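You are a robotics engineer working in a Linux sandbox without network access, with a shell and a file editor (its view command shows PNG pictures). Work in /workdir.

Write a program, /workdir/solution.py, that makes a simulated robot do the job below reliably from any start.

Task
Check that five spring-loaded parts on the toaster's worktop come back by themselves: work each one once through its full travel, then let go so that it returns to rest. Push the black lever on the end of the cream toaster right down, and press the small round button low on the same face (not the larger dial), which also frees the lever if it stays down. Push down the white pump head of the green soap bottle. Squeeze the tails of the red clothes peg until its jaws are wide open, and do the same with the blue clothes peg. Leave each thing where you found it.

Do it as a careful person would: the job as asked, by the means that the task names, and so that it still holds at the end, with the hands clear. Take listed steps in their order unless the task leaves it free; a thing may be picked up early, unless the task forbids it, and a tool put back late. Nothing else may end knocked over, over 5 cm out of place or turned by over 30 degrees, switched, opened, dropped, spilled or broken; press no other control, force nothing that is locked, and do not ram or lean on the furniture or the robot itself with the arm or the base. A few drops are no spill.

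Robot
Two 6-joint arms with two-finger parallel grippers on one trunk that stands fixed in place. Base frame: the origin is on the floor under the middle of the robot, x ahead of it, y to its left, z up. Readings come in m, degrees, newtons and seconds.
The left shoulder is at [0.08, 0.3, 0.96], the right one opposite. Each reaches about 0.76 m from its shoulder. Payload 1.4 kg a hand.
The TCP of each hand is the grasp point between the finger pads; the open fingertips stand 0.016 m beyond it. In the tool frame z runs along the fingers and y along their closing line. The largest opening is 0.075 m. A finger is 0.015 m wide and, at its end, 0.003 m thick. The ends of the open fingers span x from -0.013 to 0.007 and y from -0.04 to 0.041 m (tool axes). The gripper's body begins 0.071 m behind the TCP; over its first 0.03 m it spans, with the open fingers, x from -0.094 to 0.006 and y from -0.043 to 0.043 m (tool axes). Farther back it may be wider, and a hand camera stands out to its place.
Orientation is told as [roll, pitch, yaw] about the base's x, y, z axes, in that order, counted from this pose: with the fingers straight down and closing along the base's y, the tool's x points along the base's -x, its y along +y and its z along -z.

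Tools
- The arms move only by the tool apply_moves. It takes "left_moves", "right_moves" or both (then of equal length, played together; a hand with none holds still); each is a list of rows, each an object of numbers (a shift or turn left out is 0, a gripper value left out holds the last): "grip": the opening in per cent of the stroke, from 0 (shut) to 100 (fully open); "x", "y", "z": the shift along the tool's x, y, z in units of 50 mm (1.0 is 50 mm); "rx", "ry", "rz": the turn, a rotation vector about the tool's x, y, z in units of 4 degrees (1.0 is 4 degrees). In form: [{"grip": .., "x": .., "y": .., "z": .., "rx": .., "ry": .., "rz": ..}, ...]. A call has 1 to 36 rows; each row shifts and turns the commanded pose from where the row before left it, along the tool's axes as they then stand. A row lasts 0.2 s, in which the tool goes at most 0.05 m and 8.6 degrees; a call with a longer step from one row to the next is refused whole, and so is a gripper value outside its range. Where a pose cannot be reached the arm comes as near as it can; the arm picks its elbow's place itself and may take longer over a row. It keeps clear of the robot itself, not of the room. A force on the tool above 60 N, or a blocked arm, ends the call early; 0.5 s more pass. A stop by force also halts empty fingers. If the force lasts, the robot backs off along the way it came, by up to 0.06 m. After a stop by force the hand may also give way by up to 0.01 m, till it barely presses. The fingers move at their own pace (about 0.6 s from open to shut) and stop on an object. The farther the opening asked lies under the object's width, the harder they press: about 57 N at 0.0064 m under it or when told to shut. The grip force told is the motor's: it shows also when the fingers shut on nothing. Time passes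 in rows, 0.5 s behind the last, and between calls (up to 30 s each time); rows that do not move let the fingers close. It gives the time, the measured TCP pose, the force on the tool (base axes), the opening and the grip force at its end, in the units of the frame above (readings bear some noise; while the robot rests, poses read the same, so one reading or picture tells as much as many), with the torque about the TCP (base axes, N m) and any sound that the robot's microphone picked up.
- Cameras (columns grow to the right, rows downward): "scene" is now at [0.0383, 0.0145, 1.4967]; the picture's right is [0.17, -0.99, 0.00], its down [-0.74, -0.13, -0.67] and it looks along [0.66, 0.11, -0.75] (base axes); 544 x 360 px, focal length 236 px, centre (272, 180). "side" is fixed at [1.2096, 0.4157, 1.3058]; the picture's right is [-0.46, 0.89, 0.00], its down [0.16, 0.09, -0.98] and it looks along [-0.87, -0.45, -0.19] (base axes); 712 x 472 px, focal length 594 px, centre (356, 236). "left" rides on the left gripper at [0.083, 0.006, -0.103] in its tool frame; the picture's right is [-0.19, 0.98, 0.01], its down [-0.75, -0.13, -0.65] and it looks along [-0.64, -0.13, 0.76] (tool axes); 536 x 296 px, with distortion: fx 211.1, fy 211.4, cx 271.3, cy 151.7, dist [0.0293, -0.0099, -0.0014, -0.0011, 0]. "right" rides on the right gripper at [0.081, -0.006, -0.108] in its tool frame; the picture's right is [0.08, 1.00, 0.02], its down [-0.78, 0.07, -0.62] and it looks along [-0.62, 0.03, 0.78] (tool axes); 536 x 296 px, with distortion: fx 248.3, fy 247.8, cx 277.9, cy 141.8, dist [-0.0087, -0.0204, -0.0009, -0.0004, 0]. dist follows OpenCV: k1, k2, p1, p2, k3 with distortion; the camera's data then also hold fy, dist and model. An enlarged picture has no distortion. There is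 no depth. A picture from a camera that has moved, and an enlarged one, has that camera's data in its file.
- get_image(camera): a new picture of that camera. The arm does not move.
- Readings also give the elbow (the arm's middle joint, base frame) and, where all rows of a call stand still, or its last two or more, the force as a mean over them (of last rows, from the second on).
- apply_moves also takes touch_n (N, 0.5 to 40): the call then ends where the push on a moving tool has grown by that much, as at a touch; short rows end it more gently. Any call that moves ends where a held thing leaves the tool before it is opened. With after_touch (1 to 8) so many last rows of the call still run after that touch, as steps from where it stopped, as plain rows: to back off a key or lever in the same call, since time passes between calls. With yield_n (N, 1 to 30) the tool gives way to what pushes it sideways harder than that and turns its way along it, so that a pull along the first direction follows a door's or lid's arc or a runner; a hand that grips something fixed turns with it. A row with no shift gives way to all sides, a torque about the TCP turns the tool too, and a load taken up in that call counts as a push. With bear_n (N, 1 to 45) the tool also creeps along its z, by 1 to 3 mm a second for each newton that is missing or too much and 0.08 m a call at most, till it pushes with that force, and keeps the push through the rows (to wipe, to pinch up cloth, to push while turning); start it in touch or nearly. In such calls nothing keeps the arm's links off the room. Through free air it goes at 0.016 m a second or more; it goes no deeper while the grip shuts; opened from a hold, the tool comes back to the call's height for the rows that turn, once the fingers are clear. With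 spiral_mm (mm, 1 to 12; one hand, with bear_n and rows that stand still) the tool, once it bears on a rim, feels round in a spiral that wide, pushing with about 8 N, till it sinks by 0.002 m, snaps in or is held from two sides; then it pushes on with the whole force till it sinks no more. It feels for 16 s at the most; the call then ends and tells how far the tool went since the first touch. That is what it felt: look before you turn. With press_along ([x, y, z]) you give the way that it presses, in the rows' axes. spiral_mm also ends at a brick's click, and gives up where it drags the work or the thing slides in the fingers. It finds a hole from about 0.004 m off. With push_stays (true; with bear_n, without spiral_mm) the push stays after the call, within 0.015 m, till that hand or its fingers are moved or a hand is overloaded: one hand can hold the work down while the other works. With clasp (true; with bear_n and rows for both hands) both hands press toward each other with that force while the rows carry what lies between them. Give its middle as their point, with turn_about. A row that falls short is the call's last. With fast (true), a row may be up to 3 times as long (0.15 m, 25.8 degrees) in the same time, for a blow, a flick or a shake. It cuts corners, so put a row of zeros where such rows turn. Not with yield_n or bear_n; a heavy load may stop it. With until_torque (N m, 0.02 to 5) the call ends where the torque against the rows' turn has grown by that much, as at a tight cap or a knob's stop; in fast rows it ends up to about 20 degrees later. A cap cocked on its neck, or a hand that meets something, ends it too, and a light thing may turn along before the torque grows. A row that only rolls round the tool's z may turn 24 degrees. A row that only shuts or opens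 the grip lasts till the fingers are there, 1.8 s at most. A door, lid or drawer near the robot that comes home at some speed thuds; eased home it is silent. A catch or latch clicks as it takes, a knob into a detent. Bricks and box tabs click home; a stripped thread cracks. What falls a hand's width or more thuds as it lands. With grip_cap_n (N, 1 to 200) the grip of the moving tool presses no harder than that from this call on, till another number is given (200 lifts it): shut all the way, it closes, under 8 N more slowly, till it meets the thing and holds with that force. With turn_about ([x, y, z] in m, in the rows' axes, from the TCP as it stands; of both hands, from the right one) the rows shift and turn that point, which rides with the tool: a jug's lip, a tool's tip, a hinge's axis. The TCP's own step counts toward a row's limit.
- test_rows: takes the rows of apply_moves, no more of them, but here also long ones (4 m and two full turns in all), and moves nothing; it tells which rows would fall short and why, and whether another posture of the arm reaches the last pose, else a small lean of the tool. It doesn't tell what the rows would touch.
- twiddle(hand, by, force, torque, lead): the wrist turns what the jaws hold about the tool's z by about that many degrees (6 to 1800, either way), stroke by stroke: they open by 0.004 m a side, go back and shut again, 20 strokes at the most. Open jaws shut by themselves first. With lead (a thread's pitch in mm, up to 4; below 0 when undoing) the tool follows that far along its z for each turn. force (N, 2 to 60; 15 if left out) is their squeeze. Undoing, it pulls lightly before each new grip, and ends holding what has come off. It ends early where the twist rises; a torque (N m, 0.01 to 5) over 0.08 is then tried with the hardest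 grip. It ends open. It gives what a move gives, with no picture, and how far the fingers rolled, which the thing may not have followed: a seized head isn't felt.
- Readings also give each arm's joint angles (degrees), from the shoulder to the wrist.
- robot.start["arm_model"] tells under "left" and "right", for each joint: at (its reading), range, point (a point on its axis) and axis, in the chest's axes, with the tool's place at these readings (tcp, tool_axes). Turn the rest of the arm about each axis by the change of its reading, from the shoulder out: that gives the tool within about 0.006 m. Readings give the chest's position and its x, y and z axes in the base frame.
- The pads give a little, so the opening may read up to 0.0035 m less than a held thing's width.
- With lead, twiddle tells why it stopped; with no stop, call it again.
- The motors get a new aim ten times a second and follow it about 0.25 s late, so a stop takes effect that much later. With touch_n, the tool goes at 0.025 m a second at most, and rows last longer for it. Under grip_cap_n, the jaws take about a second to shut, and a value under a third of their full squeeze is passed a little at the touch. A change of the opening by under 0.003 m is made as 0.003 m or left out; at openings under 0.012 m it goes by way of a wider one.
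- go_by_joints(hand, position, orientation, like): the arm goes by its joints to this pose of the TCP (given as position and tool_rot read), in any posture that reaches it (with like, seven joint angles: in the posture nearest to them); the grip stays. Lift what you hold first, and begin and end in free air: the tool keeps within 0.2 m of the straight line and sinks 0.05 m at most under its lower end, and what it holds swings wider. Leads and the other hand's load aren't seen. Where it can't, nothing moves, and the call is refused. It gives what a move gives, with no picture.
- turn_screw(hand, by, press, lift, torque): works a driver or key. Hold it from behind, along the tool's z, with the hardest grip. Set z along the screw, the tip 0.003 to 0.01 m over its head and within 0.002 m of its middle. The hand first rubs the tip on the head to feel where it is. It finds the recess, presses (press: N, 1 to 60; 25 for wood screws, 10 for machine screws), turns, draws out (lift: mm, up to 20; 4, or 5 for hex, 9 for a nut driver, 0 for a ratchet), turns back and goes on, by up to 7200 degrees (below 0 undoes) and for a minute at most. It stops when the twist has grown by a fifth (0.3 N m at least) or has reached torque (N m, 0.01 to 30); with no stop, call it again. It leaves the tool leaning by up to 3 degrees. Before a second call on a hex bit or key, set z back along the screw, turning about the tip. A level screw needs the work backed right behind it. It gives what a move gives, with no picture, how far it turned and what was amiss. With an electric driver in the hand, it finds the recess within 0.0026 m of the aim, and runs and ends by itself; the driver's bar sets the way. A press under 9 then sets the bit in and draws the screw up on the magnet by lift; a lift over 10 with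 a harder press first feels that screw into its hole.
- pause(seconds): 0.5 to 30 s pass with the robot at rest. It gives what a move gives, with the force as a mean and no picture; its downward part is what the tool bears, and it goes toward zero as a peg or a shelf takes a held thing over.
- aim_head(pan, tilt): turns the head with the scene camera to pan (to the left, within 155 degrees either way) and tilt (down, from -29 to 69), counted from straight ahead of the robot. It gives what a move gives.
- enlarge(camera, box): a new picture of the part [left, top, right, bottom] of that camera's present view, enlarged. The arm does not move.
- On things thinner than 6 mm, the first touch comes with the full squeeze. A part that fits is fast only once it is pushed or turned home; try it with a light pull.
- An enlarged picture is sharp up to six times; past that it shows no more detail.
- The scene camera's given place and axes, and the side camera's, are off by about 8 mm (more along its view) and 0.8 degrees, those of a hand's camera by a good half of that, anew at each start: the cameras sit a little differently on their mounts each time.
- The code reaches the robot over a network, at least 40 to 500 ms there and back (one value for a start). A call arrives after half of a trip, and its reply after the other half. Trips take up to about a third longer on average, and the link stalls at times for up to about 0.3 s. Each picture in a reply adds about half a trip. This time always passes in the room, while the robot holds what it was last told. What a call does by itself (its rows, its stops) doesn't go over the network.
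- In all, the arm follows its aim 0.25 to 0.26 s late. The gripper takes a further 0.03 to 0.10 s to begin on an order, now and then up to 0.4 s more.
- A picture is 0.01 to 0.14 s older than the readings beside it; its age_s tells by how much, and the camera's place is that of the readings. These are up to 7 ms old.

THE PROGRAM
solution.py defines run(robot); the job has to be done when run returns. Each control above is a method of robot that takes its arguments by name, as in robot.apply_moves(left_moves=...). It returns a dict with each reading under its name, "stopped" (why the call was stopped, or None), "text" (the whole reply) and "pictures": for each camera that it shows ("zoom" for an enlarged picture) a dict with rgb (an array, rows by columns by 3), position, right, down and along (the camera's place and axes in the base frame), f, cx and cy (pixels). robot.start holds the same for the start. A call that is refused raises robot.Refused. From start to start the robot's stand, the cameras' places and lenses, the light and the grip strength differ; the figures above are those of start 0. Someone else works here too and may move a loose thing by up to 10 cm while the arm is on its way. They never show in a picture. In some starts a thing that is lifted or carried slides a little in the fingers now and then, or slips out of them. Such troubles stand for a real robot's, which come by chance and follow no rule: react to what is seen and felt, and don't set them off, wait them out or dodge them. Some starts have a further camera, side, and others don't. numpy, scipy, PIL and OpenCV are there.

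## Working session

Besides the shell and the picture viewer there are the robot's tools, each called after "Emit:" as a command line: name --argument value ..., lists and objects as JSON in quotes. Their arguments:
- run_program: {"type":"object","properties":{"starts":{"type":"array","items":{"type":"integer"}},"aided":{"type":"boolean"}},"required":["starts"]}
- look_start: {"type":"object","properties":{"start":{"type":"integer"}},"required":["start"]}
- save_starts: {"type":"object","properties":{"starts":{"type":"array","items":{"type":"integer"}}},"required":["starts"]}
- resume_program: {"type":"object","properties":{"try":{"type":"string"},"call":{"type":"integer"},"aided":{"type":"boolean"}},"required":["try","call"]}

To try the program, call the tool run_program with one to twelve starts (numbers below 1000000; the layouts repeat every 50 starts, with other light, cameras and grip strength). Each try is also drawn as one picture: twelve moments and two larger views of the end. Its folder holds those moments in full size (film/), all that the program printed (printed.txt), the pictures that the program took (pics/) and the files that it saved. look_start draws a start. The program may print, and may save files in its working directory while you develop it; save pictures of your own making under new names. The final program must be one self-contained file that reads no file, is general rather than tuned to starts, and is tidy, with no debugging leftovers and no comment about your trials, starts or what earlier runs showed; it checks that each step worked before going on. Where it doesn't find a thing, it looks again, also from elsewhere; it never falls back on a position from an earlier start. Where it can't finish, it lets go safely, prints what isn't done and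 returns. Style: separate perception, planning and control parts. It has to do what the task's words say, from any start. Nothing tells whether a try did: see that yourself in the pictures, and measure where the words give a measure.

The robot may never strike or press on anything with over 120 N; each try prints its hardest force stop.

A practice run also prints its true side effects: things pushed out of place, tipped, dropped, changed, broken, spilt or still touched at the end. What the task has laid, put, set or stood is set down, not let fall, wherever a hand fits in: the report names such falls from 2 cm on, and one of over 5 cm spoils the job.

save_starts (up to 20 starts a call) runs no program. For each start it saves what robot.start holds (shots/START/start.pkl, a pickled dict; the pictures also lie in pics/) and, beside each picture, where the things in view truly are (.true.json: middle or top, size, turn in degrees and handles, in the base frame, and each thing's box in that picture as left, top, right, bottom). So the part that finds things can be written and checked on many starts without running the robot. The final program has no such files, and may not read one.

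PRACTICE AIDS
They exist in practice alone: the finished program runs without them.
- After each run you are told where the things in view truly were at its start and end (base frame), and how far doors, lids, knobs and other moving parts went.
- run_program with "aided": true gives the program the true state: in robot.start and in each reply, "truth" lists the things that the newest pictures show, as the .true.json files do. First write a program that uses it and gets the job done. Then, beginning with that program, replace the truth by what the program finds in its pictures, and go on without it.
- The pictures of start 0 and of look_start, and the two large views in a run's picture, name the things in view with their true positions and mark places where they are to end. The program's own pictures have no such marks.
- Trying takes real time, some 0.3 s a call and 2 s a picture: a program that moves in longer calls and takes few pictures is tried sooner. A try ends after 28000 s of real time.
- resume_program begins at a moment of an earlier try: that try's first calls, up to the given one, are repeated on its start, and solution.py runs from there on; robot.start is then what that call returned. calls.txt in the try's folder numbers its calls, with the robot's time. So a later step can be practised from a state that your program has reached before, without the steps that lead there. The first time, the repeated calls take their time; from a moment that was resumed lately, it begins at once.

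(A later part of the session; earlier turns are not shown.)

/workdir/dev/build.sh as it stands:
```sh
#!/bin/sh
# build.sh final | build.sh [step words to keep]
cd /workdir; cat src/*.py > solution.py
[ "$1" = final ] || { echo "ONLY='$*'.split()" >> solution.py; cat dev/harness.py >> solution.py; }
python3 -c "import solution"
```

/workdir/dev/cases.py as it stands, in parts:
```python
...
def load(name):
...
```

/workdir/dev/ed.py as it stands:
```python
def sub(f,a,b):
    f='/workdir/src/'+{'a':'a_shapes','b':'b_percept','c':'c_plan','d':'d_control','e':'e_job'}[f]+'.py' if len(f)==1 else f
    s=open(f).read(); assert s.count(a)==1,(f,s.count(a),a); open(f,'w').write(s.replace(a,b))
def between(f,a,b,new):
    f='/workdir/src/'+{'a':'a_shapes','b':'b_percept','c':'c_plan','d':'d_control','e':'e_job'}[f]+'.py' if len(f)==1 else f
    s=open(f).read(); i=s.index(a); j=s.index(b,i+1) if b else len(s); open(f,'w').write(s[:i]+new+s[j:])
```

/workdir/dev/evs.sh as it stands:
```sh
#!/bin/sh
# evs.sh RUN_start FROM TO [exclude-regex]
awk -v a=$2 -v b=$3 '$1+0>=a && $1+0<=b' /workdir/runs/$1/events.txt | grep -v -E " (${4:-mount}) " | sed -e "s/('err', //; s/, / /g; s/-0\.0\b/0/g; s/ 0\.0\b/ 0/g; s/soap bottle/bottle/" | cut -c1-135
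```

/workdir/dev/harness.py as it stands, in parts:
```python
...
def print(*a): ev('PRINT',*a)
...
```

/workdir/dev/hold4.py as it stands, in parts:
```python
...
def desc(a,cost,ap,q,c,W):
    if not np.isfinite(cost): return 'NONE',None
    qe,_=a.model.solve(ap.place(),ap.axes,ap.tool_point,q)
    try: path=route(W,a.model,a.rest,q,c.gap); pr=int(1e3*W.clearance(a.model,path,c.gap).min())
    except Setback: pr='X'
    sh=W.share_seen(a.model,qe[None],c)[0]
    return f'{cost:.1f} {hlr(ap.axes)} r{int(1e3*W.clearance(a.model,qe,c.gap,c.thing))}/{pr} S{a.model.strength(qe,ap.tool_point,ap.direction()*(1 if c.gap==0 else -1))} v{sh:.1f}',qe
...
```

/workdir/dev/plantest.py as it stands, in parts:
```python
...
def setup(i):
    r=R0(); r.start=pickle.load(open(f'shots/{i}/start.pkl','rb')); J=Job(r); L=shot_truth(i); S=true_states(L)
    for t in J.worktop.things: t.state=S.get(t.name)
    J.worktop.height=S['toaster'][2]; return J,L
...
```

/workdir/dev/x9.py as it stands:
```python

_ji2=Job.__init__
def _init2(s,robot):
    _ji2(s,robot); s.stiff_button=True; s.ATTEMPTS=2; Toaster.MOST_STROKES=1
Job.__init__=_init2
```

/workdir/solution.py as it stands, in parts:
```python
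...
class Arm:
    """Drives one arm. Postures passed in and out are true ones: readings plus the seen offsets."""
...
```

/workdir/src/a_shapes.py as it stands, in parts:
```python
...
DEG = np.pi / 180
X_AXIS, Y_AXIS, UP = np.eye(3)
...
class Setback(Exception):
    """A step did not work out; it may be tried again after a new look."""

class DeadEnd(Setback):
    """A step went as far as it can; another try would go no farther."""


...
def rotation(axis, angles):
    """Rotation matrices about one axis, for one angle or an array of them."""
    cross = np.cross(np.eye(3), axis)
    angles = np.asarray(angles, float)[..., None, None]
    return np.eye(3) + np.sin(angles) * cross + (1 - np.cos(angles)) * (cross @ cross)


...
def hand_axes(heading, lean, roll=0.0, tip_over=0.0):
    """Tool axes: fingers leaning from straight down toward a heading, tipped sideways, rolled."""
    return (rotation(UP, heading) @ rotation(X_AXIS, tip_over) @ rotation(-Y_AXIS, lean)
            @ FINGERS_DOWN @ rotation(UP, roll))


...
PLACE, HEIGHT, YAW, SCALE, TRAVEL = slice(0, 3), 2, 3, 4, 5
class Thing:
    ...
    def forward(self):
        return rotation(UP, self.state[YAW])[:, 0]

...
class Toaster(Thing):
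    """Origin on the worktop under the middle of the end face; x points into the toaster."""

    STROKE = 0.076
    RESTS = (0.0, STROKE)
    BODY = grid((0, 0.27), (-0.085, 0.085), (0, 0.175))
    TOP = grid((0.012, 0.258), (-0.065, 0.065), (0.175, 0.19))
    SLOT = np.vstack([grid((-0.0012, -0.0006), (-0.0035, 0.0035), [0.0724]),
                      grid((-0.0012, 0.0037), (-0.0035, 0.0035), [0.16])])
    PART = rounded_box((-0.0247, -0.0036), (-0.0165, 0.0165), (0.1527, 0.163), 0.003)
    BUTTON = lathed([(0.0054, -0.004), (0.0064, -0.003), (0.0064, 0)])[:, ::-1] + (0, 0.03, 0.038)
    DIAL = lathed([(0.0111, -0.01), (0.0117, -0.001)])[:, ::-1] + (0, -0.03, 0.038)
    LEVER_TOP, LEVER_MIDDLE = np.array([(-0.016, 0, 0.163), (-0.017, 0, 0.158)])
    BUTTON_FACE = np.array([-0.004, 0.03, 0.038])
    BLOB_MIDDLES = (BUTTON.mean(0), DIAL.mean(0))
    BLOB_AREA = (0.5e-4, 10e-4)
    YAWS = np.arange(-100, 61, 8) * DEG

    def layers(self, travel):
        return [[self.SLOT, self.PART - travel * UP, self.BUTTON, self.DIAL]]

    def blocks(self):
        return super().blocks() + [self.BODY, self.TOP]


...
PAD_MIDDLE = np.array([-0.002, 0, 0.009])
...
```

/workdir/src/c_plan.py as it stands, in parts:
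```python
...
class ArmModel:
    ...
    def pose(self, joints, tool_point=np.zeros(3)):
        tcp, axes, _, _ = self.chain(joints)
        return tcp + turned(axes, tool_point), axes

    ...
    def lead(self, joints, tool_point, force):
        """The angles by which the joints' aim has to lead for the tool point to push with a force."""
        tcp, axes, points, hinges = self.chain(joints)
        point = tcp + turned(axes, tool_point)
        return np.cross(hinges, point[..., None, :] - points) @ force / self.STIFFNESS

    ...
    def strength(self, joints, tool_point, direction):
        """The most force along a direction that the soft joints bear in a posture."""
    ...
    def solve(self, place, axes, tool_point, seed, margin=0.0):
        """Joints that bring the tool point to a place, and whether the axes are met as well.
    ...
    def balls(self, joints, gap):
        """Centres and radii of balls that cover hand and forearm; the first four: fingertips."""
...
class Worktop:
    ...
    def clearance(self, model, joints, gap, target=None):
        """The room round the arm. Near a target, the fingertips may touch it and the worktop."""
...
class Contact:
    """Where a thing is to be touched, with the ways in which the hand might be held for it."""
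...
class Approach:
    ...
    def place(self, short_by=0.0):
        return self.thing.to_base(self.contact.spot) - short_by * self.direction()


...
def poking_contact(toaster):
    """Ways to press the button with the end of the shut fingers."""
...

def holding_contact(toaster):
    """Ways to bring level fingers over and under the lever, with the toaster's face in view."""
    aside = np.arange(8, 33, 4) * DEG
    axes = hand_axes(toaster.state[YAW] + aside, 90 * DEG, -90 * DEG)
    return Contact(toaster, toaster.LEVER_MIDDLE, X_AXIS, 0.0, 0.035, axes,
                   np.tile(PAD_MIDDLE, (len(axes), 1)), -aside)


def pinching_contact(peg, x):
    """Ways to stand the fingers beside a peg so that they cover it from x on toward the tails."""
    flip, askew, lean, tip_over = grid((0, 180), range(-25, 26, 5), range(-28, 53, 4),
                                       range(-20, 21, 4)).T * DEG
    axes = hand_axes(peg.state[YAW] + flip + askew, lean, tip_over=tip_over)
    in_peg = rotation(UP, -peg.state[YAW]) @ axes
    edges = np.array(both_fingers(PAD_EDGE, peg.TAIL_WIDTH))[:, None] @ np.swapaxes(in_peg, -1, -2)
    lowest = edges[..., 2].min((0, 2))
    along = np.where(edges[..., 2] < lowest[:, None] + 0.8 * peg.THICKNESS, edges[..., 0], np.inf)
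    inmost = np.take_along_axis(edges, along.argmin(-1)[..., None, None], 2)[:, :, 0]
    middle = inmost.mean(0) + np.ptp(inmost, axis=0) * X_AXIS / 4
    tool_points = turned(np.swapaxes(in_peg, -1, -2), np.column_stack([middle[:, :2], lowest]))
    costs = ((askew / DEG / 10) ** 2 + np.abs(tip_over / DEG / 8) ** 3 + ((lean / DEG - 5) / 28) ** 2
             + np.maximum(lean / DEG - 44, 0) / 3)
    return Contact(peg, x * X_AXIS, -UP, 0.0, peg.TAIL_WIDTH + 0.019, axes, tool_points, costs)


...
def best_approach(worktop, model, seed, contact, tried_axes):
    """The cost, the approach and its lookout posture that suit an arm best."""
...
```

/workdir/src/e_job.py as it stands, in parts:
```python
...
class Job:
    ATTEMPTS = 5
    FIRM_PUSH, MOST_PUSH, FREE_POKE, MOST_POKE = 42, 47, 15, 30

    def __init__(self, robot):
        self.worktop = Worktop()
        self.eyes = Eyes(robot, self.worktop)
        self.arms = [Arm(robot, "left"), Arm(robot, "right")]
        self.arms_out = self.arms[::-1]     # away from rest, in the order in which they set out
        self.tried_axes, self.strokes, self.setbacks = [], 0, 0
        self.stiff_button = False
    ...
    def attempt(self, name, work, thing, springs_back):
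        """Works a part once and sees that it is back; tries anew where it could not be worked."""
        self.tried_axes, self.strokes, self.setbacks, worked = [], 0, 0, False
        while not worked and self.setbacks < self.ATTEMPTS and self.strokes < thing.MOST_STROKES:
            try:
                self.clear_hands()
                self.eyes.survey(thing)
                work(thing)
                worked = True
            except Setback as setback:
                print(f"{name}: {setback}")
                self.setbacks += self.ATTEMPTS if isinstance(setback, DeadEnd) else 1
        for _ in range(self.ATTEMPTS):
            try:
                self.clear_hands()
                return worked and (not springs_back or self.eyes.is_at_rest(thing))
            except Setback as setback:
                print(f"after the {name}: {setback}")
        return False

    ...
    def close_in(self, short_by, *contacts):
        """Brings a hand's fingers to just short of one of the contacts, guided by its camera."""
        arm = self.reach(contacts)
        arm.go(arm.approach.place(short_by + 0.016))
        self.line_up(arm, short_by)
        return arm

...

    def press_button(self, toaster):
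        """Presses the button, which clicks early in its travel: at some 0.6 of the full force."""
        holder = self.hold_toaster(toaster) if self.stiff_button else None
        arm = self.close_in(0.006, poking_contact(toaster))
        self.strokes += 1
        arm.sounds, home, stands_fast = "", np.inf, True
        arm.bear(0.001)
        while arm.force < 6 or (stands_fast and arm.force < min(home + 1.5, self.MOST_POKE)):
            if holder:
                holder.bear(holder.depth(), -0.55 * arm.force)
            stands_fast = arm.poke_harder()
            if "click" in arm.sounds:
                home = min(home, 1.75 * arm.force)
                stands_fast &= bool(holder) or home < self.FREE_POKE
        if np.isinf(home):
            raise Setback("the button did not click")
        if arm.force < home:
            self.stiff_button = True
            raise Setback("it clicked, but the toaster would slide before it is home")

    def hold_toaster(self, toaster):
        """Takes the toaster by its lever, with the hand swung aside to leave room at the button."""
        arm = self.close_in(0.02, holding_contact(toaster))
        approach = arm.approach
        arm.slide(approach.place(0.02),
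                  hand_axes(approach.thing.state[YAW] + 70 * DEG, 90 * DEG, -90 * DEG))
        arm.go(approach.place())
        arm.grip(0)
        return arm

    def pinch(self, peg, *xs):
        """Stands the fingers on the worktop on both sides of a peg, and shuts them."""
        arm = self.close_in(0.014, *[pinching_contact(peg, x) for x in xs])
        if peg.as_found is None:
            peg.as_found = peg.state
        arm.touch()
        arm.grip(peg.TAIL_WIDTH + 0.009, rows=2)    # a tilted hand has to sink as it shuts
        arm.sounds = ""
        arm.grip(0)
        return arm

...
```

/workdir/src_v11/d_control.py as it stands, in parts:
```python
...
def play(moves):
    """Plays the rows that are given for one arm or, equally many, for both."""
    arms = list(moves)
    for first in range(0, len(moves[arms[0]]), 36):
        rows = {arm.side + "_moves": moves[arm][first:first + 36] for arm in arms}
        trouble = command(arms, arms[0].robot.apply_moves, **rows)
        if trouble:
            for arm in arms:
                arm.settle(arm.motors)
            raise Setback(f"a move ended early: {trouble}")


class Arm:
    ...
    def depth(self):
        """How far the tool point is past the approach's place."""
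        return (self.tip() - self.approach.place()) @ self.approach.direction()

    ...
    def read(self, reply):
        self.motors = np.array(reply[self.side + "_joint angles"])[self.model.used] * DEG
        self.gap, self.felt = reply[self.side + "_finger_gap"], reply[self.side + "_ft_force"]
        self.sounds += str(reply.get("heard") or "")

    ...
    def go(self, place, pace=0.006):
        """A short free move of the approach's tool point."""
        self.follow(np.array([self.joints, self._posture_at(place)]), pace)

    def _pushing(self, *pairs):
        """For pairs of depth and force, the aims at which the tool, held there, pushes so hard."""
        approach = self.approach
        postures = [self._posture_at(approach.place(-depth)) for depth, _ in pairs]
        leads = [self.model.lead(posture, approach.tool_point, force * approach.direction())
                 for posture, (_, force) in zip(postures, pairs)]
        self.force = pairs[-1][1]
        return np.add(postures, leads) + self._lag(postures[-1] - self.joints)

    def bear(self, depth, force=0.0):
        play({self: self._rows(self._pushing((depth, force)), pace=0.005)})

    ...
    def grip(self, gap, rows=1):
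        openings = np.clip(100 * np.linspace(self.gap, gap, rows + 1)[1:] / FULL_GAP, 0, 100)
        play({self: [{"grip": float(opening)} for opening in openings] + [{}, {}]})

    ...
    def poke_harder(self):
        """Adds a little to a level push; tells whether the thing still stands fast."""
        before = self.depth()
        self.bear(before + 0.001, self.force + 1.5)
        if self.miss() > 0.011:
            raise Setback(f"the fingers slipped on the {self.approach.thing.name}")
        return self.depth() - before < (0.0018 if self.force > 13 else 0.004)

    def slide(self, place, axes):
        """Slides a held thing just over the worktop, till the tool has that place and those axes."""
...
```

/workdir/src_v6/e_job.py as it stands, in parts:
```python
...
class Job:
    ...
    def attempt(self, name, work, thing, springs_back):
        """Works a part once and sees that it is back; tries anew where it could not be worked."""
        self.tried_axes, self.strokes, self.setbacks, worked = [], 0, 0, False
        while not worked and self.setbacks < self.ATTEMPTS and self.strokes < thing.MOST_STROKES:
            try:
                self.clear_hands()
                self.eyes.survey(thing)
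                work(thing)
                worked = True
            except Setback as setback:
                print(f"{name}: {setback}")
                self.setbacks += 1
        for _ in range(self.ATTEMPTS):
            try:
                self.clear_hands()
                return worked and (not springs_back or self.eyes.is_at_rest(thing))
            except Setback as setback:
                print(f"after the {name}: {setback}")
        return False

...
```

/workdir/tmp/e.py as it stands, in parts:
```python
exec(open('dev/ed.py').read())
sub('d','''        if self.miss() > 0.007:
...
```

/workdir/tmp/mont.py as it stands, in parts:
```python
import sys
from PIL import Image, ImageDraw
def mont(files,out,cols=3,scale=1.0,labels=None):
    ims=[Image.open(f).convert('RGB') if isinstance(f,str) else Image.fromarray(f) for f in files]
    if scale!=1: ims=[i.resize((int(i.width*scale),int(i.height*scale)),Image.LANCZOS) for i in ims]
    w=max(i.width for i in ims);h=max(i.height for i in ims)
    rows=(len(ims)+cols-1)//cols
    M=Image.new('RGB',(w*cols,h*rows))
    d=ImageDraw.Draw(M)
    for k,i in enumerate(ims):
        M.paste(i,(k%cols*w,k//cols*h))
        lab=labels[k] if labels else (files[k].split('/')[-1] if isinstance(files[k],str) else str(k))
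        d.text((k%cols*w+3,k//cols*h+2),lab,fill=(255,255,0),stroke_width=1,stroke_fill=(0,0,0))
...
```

View /workdir/runs/080_start34/film.png

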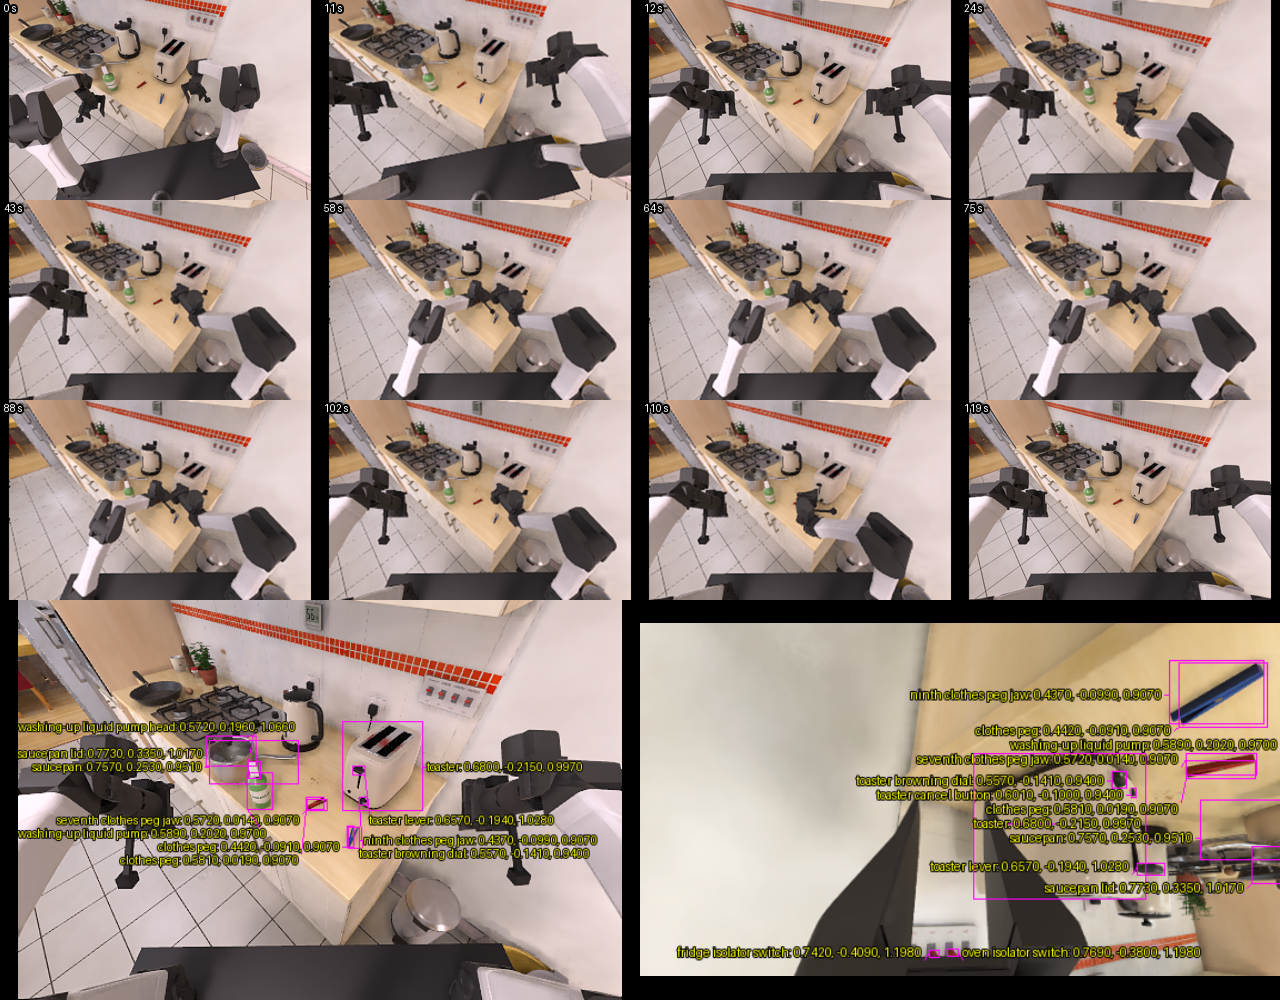

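```bash
cd /workdir; sh dev/evs.sh 080_start3 62 80 "mount|head"; python3 - <<'E'
import pickle
L=pickle.load(open('/workdir/runs/080_start3/log.pkl','rb'))
for i in range(64,74):
    n,k,r=L[i]
    print(i,n,list(k)[:2],'|',r['text'].split('\n')[0][:330],'|',r['left_joint angles'],r['left_ft_force'],r['right_joint angles'],r['right_ft_force'])
E
```

```text
 62 bear 21.0 rel [4.1 -1.0 0.6] F [-17.3 18.4 1.5] [0 0.0018 0 0 0] [0 0 0 0]
 63 bear -11.6 rel [-5.4 3.4 3.2] F [17.2 -6.9 -1.5] [0 0.0017 0 0 0] [0 -1 0 0]
 64 bear 22.5 rel [4.7 -0.9 1.1] F [-19.7 20.3 0] [0 0.002 0 0 0] [0 -1 0 0]
 65 bear -12.4 rel [-5.1 3.2 3.6] F [18.1 -7.3 -2.9] [0 0.0019 0 0 0] [0 -1 0 0]
 66 bear 24.0 rel [5.0 -0.9 -0.4] F [-18.2 21.3 0.1] [0 0.0019 0 0 0] [-1 -2 0 0]
 66 DID press_button toaster [('l' 0 0 [5.0 -0.9 -0.4]) ('r' -12.4 0.0105 [-5.1 3.2 3.6])] [0 0.0019 0 0 0]
 66 PRINT toaster button: a move ended early: out of reach
 68 go left miss [3.2 -26.5 57.5] rel [0.4 -15.3 57.1]
 68 PRINT after the toaster button: the left arm is held back
 69 go left miss [-1.3 -0.5 -12.7] rel [-22.4 -16.7 44.3]
 73 grip right 0.0353 0.1 rel [-61.4 24.9 1.3] [0 0 0 0 0] [-1 0 0 0]
 74 bear stroke right 0 rel [-1.0 -7.2 -1.3] F [-0.7 -1.6 -0.5] [0 0 0 0 0] [-1 0 0 0]
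 75 go right miss [0.8 -5.6 1.2] rel [-17.2 -10.1 -0.1]
 78 PRINT Not done: toaster button
 78 END t 131.0 cpu 8 moved [('toas' 1 0) ('soap' 0 0) ('red ' 0 0) ('blue' 0 0)]
64 apply_moves ['left_moves'] | time_s: 96.3 | [40.3, 48.3, 0.0, 76.7, -11.0, 100.0, 93.9] [-19.7, 20.3, 0.0] [21.2, 3.6, 0.0, 136.1, -49.2, 91.3, -87.5] [17.0, -7.1, -2.2]
65 apply_moves ['right_moves'] | time_s: 97.5 | [40.3, 48.3, 0.0, 76.7, -11.0, 100.0, 93.9] [-20.2, 20.2, 0.7] [21.2, 3.6, 0.0, 136.1, -49.2, 91.4, -87.5] [18.1, -7.3, -2.9]
66 apply_moves ['left_moves'] | time_s: 98.6 | [40.3, 48.5, 0.0, 76.6, -11.0, 100.0, 93.9] [-18.2, 21.3, 0.1] [21.2, 3.6, 0.0, 136.1, -49.2, 91.6, -87.4] [17.6, -7.0, -2.0]
67 apply_moves ['left_moves'] | time_s: 100.7 | [40.8, 44.5, 0.0, 84.7, -28.5, 97.6, 95.6] [-0.3, 0.7, -1.1] [21.4, 3.6, 0.0, 136.1, -49.1, 91.4, -87.5] [14.9, -8.5, -1.1]
68 go_by_joints ['hand', 'position'] | time_s: 101.6 | [40.8, 44.5, 0.0, 84.7, -28.4, 97.7, 95.5] [-1.0, 0.6, 0.6] [21.4, 3.6, 0.0, 136.1, -49.1, 91.4, -87.5] [13.4, -7.1, -1.2]
69 apply_moves ['left_moves'] | time_s: 105.0 | [41.6, 38.3, 0.0, 82.5, -5.5, 101.3, 93.7] [2.5, -0.3, -2.8] [21.4, 3.5, 0.0, 136.1, -49.1, 91.4, -87.5] [13.6, -7.6, -1.7]
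70 apply_moves ['left_moves'] | time_s: 107.3 | [42.7, 27.5, 0.0, 110.4, -27.0, 101.7, 94.4] [4.4, -4.3, -2.0] [21.4, 3.5, 0.0, 136.1, -49.1, 91.5, -87.5] [14.0, -7.2, -2.0]
71 apply_moves ['left_moves'] | time_s: 112.6 | [-8.0, -14.1, 0.0, 97.8, 61.7, 90.5, 0.6] [-2.7, -1.6, -4.2] [21.4, 3.5, 0.0, 136.1, -49.1, 91.5, -87.5] [14.6, -7.2, -0.8]
72 go_by_joints ['hand', 'position'] | time_s: 113.5 | [-7.9, -14.2, 0.0, 97.9, 61.4, 90.2, 0.4] [3.4, 0.5, 2.2] [21.4, 3.5, 0.0, 136.1, -49.1, 91.5, -87.5] [14.1, -7.3, -2.1]
73 apply_moves ['right_moves'] | time_s: 114.9 | [-7.8, -14.2, 0.0, 97.9, 61.4, 90.2, 0.4] [2.5, 0.1, 1.9] [25.4, 3.3, 0.0, 136.6, -49.0, 83.6, -87.5] [4.9, 3.3, -1.1]
```

```bash
cd /workdir && cat > dev/hold7.py <<'E'
exec(open('/workdir/dev/common.py').read())
L=pickle.load(open('/workdir/runs/080_start3/log.pkl','rb'))
for i in (66,67): print([l[:500] for l in L[i][2]['text'].split('\n') if 'reach' in l or 'row' in l])
class R0: pass
r=R0(); r.start=L[0][2]; J=Job(r); a=J.arms[0]
print(a.model.low/DEG,a.model.high/DEG)
a.read(L[66][2]); d=rotation(UP,-50*DEG)[:,0]; tp=np.array([0,0,0.016])
print(a.motors/DEG,(a.motors+a.model.lead(a.motors,tp,24*d))/DEG,a.model.strength(a.motors,tp,d))
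ql=a.motors+a.model.lead(a.motors,tp,24*d)
b=J.arms[1]; b.read(L[66][2]); qr=b.motors+b.model.lead(b.motors,PAD_MIDDLE,-12.4*d)
for x,y in((a.motors,b.motors),(ql,b.motors),(a.motors,qr),(ql,qr)):
    c1,r1=a.model.balls(x,0); c2,r2=b.model.balls(y,0.01); D=cdist(c1,c2)-r1[:,None]-r2; k=np.unravel_index(D.argmin(),D.shape)
    print(round(D.min(),3),k,c1[k[0]],c2[k[1]],len(c1))
print(a.model.pose(ql)[0]-a.model.pose(a.motors)[0], b.model.pose(qr)[0]-b.model.pose(b.motors)[0])
E
python3 dev/hold7.py
```

```text
['left hand out of reach, approached as far as the arm can: row 2 (row 2: the arm would meet the other arm; short by 0.004 m and 1.0 degrees)']
[]
[-146.  -86.   31.  -86.    4. -116.] [171. 116. 173.  86. 176. 116.]
[ 40.3  48.5  76.6 -11.  100.   93.9] [ 42.102  48.145  73.282 -25.116  97.14   96.23 ] 46
0.023 (np.int64(39), np.int64(18)) [ 0.477 -0.053  1.071] [ 0.436 -0.11   1.053] 43
-0.014 (np.int64(33), np.int64(29)) [ 0.421 -0.193  1.049] [ 0.407 -0.168  1.074] 43
-0.0 (np.int64(39), np.int64(6)) [ 0.477 -0.053  1.071] [ 0.478 -0.098  1.062] 43
-0.013 (np.int64(29), np.int64(2)) [ 0.5   -0.088  1.045] [ 0.512 -0.099  1.064] 43
[-0.003 -0.037  0.092] [-0.019  0.062 -0.001]
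```

```bash
cd /workdir && python3 - <<'E'
exec(open('dev/ed.py').read())
sub('a','''class DeadEnd(Setback):
    """A step went as far as it can; another try would go no farther."""
''','''class PushLimit(Setback):
    """A pushing arm's aim can go no farther; the push stays as hard as it got."""
''')
sub('e','''self.setbacks += self.ATTEMPTS if isinstance(setback, DeadEnd) else 1''','''self.setbacks += 1''')
sub('d','''        if trouble:
            for arm in arms:
''','''        if trouble == "out of reach" and len(arms) == 1 and arms[0].force:
            raise PushLimit("the arm can push no harder")
        if trouble:
            for arm in arms:
''')
sub('d','''        """Adds a little to a level push; tells whether the thing still stands fast."""
        before = self.depth()
        self.bear(before + 0.001, self.force + 1.5)
''','''        """Adds a little to a level push; tells whether the arm and the thing would stand more."""
        before = self.depth()
        try:
            self.bear(before + 0.001, self.force + 1.5)
        except PushLimit:
            return False
''')
sub('d','''        approach = self.approach
        if self.gap < approach.contact.gap - 0.005:
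''','''        approach = self.approach
        if self.force < 0:
            self.bear(self.depth())
        if self.gap < approach.contact.gap - 0.005:
''')
between('e','    def press_button','    def pinch','''    def press_button(self, toaster):
        """Presses the button, which clicks early in its travel: at some 0.6 of the full force."""
        holder = self.hold_toaster(toaster) if self.stiff_button else None
        arm = self.close_in(0.006, poking_contact(toaster))
        self.strokes += 1
        arm.sounds, full_force, may_go_on = "", np.inf, True
        arm.bear(0.001)
        while arm.force < 6 or (may_go_on and arm.force < min(full_force + 1.5, self.MOST_POKE)):
            if holder:
                holder.bear(holder.depth(), -min(0.55 * arm.force, self.MOST_PULL))
            may_go_on = arm.poke_harder()
            if "click" in arm.sounds:
                full_force = min(full_force, 1.75 * arm.force)
                if full_force > toaster.STANDS and not holder:
                    break
        if np.isinf(full_force):
            raise Setback("the button did not click")
        if arm.force < full_force:
            self.stiff_button = True
            raise Setback("it is too stiff to go home before the toaster slides")

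    def hold_toaster(self, toaster):
        """Takes the toaster by its lever, with the hand swung aside to leave room at the button."""
        arm = self.close_in(0.02, holding_contact(toaster))
        arm.slide(arm.approach.place(0.02), level_axes(arm.approach.thing, 70 * DEG))
        arm.go(arm.approach.place())
        arm.grip(0)
        if not 0.006 < arm.gap < 0.016:
            raise Setback("the fingers missed the lever")
        return arm

''')
sub('e','FIRM_PUSH, MOST_PUSH, FREE_POKE, MOST_POKE = 42, 47, 15, 30','FIRM_PUSH, MOST_PUSH, MOST_POKE, MOST_PULL = 42, 47, 27, 12')
sub('a','''    RESTS = (0.0, STROKE)
''','''    RESTS = (0.0, STROKE)
    STANDS = 15     # the level push that it takes without sliding
''')
between('c','def holding_contact','def pinching_contact','''def level_axes(thing, aside):
    """Tool axes for level fingers, one above the other, at an angle to a thing's x."""
    return hand_axes(thing.state[YAW] + aside, 90 * DEG, -90 * DEG)


def holding_contact(toaster):
    """Ways to bring the fingers over and under the lever, with the toaster's face in view."""
    aside = np.arange(8, 33, 4) * DEG
    return Contact(toaster, toaster.LEVER_MIDDLE, X_AXIS, 0.0, 0.035, level_axes(toaster, aside),
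                   np.tile(PAD_MIDDLE, (len(aside), 1)), -aside)


''')
E
grep -n "setbacks" src/e_job.py
cat > dev/hold8.py <<'E'
exec(open('/workdir/dev/hold4.py').read().split("for i in map")[0])
def gapb(a,x,b,y):
    c1,r1=a.model.balls(x,0); c2,r2=b.model.balls(y,0.01); return int(1e3*(cdist(c1,c2)-r1[:,None]-r2).min())
for i in map(int,sys.argv[1:]):
    J,L=setup(i); W=J.worktop; T=W.toaster; l,r=J.arms; c1=holding_contact(T)
    cl=best_approach(W,l.model,l.rest,c1,[])[0]
    cost,ap,q=best_approach(W,r.model,r.rest,c1,[]); d1,qe=desc(r,cost,ap,q,c1,W)
    qh,met=r.model.solve(ap.place(),level_axes(T,70*DEG),ap.tool_point,qe,margin=4*DEG)
    room=int(1e3*W.clearance(r.model,qh,c1.gap,T))
    W.busy_arm=r.model.balls(qh,0.01); c2=poking_contact(T)
    c,a2,q2=best_approach(W,l.model,l.rest,c2,[]); d2,ql=desc(l,c,a2,q2,c2,W); g=''
    if ql is not None:
        al=ql+l.model.lead(ql,a2.tool_point,22.5*T.forward()); ar=qh+r.model.lead(qh,PAD_MIDDLE,-12*T.forward()); g=gapb(l,al,r,qh),gapb(l,al,r,ar)
    print(i,int(T.state[YAW]/DEG),f'{cost:.0f}/{cl:.0f}',int(met),room,'|',d2,g,flush=True)
E
(python3 dev/hold8.py $(seq 0 24) > /tmp/h1 2>&1 & python3 dev/hold8.py $(seq 25 49) > /tmp/h2 2>&1; wait); cat /tmp/h1 /tmp/h2
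```

```text
12:        self.tried_axes, self.strokes, self.setbacks = [], 0, 0
29:        self.tried_axes, self.strokes, self.setbacks, worked = [], 0, 0, False
30:        while not worked and self.setbacks < self.ATTEMPTS and self.strokes < thing.MOST_STROKES:
38:                self.setbacks += 1
0 -48 -0/11 1 24 | 10.9 [-30  70 -75] r26/47 S48 v0.8 (-6, -25)
1 -51 -0/9 1 24 | 8.7 [-30  70 -75] r20/43 S48 v0.9 (-9, -34)
2 -50 -0/10 1 24 | 7.8 [-40  65 -75] r31/49 S44 v0.8 (-17, -15)
3 -50 -0/11 1 24 | 11.5 [-30  70 -90] r25/29 S48 v0.7 (-20, -9)
4 -46 -0/11 1 24 | 8.6 [-40  65 -60] r22/49 S41 v0.8 (0, -10)
5 -51 -0/9 1 24 | 10.7 [-30  70 -75] r19/43 S48 v0.8 (-7, -32)
6 -51 -0/10 1 24 | 8.6 [-40  70 -75] r29/54 S48 v0.9 (0, -11)
7 -46 -0/12 1 24 | 10.2 [-40  65 -75] r27/54 S44 v0.7 (-21, -20)
8 -50 -0/11 1 24 | 12.0 [-40  70 -75] r23/40 S48 v0.6 (1, -12)
9 -40 0/12 1 24 | 10.6 [-30  70 -75] r22/37 S48 v0.6 (-3, -13)
10 -38 -0/10 1 24 | 8.8 [-30  70 -75] r29/34 S48 v0.7 (-7, -10)
11 -40 -0/11 1 24 | 11.3 [-20  75 -75] r21/33 S48 v0.6 (-1, -13)
12 -41 -0/11 1 24 | 9.1 [-30  65 -60] r20/44 S41 v0.6 (-9, -29)
13 -47 -0/11 1 24 | 9.1 [-30  70 -75] r22/49 S48 v0.8 (-3, -13)
14 -39 -0/12 1 24 | 11.6 [-20  75 -75] r21/35 S48 v0.7 (2, -11)
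15 -45 -0/12 1 24 | 10.5 [-30  70 -75] r23/52 S48 v0.5 (-3, -16)
16 -46 -0/13 1 24 | 12.0 [-40  70 -75] r28/48 S48 v0.6 (-2, -4)
17 -50 -0/11 1 24 | 9.9 [-40  65 -60] r28/33 S41 v0.6 (-8, -17)
18 -52 -0/9 1 24 | 8.4 [-40  65 -60] r27/45 S44 v0.7 (-8, -30)
19 -47 -0/9 1 24 | 8.8 [-40  70 -75] r27/34 S48 v0.7 (5, -12)
20 -52 -0/11 1 24 | 10.3 [-40  70 -75] r25/45 S48 v0.7 (3, -7)
21 -49 -0/9 1 24 | 7.8 [-40  65 -60] r22/47 S43 v0.8 (-10, -32)
22 -48 -0/10 1 24 | 8.6 [-30  70 -75] r24/43 S48 v0.7 (-9, -20)
23 -40 -0/12 1 24 | 12.4 [-20  75 -75] r21/28 S48 v0.9 (0, -10)
24 -50 -0/12 1 24 | 14.8 [-30  70 -75] r19/43 S48 v0.5 (-4, -21)
25 -46 -0/11 1 24 | 10.2 [-30  70 -75] r22/46 S48 v0.7 (-7, -7)
26 -41 -0/10 1 24 | 7.0 [-30  65 -60] r22/48 S41 v0.6 (-10, -28)
27 -47 -0/12 1 24 | 11.8 [-30  65 -75] r23/43 S43 v0.7 (-19, -13)
28 -41 -0/11 1 24 | 10.5 [-30  65 -60] r22/48 S41 v0.5 (-5, -23)
29 -45 -0/10 1 24 | 10.6 [-30  70 -75] r21/29 S48 v0.8 (-2, -13)
30 -40 -0/11 1 24 | 9.2 [-30  60 -60] r22/33 S36 v0.8 (-15, -13)
31 -38 -0/11 1 24 | 9.0 [-30  65 -75] r31/36 S43 v0.6 (-25, -16)
32 -48 -0/11 1 24 | 11.5 [-40  70 -75] r29/32 S48 v0.6 (-7, -6)
33 -39 -0/11 1 24 | 9.0 [-30  70 -75] r25/51 S48 v0.7 (-5, -7)
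34 -43 -0/11 1 24 | 8.9 [-40  65 -75] r31/53 S44 v0.7 (-13, -12)
35 -42 -0/11 1 24 | 11.4 [-30  65 -75] r26/29 S44 v0.6 (-12, -24)
36 -43 -0/11 1 24 | 9.1 [-30  70 -75] r29/39 S48 v0.8 (-2, -14)
37 -41 -0/11 1 24 | 9.3 [-40  70 -75] r28/44 S48 v0.7 (6, -1)
38 -44 -0/11 1 24 | 8.3 [-40  65 -60] r27/52 S42 v0.7 (-1, -15)
39 -40 -0/11 1 24 | 9.1 [-30  65 -60] r21/40 S40 v0.7 (-4, -22)
40 -38 -0/10 1 24 | 9.2 [-30  65 -60] r29/39 S41 v0.6 (-7, -21)
41 -49 -0/11 1 24 | 10.5 [-30  70 -75] r22/43 S48 v0.7 (-9, -21)
42 -39 -0/12 1 24 | 10.5 [-30  70 -75] r22/39 S48 v0.7 (-4, -6)
43 -43 -0/12 1 24 | 10.4 [-30  65 -60] r27/45 S40 v0.8 (-12, -21)
44 -41 -0/11 1 24 | 8.9 [-30  65 -75] r31/54 S43 v0.7 (-16, -20)
45 -43 -0/11 1 24 | 11.2 [-30  65 -60] r22/30 S41 v0.7 (-9, -28)
46 -43 -0/11 1 24 | 9.2 [-30  65 -75] r26/46 S43 v0.8 (-20, -15)
47 -41 -0/11 1 24 | 8.8 [-30  70 -75] r24/49 S48 v0.8 (1, -13)
48 -43 -0/11 1 24 | 10.5 [-30  70 -75] r27/32 S48 v0.7 (-7, -15)
49 -44 -0/11 1 24 | 9.0 [-30  65 -60] r26/43 S40 v0.8 (-10, -26)
```

```bash
cd /workdir && python3 - <<'E'
exec(open('dev/ed.py').read())
sub('e','''        self.tried_axes, self.strokes, self.setbacks = [], 0, 0
        self.stiff_button = False
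''','''        self.tried_axes, self.strokes, self.stiff_button = [], 0, False
''')
sub('e','''        self.tried_axes, self.strokes, self.setbacks, worked = [], 0, 0, False
        while not worked and self.setbacks < self.ATTEMPTS and self.strokes < thing.MOST_STROKES:
''','''        self.tried_axes, self.strokes, setbacks, worked = [], 0, 0, False
        while not worked and setbacks < self.ATTEMPTS and self.strokes < thing.MOST_STROKES:
''')
sub('e','self.setbacks += 1','setbacks += 1')
E
cat > dev/x10.py <<'E'

_ph=Arm.poke_harder
def _ph2(s):
    r=_ph(s); s.sounds='click' if s.force>=13.4 else ''; return r
Arm.poke_harder=_ph2
E
sh dev/build.sh button; cat dev/x9.py dev/x10.py >> solution.py
```

```text
(no output)
```

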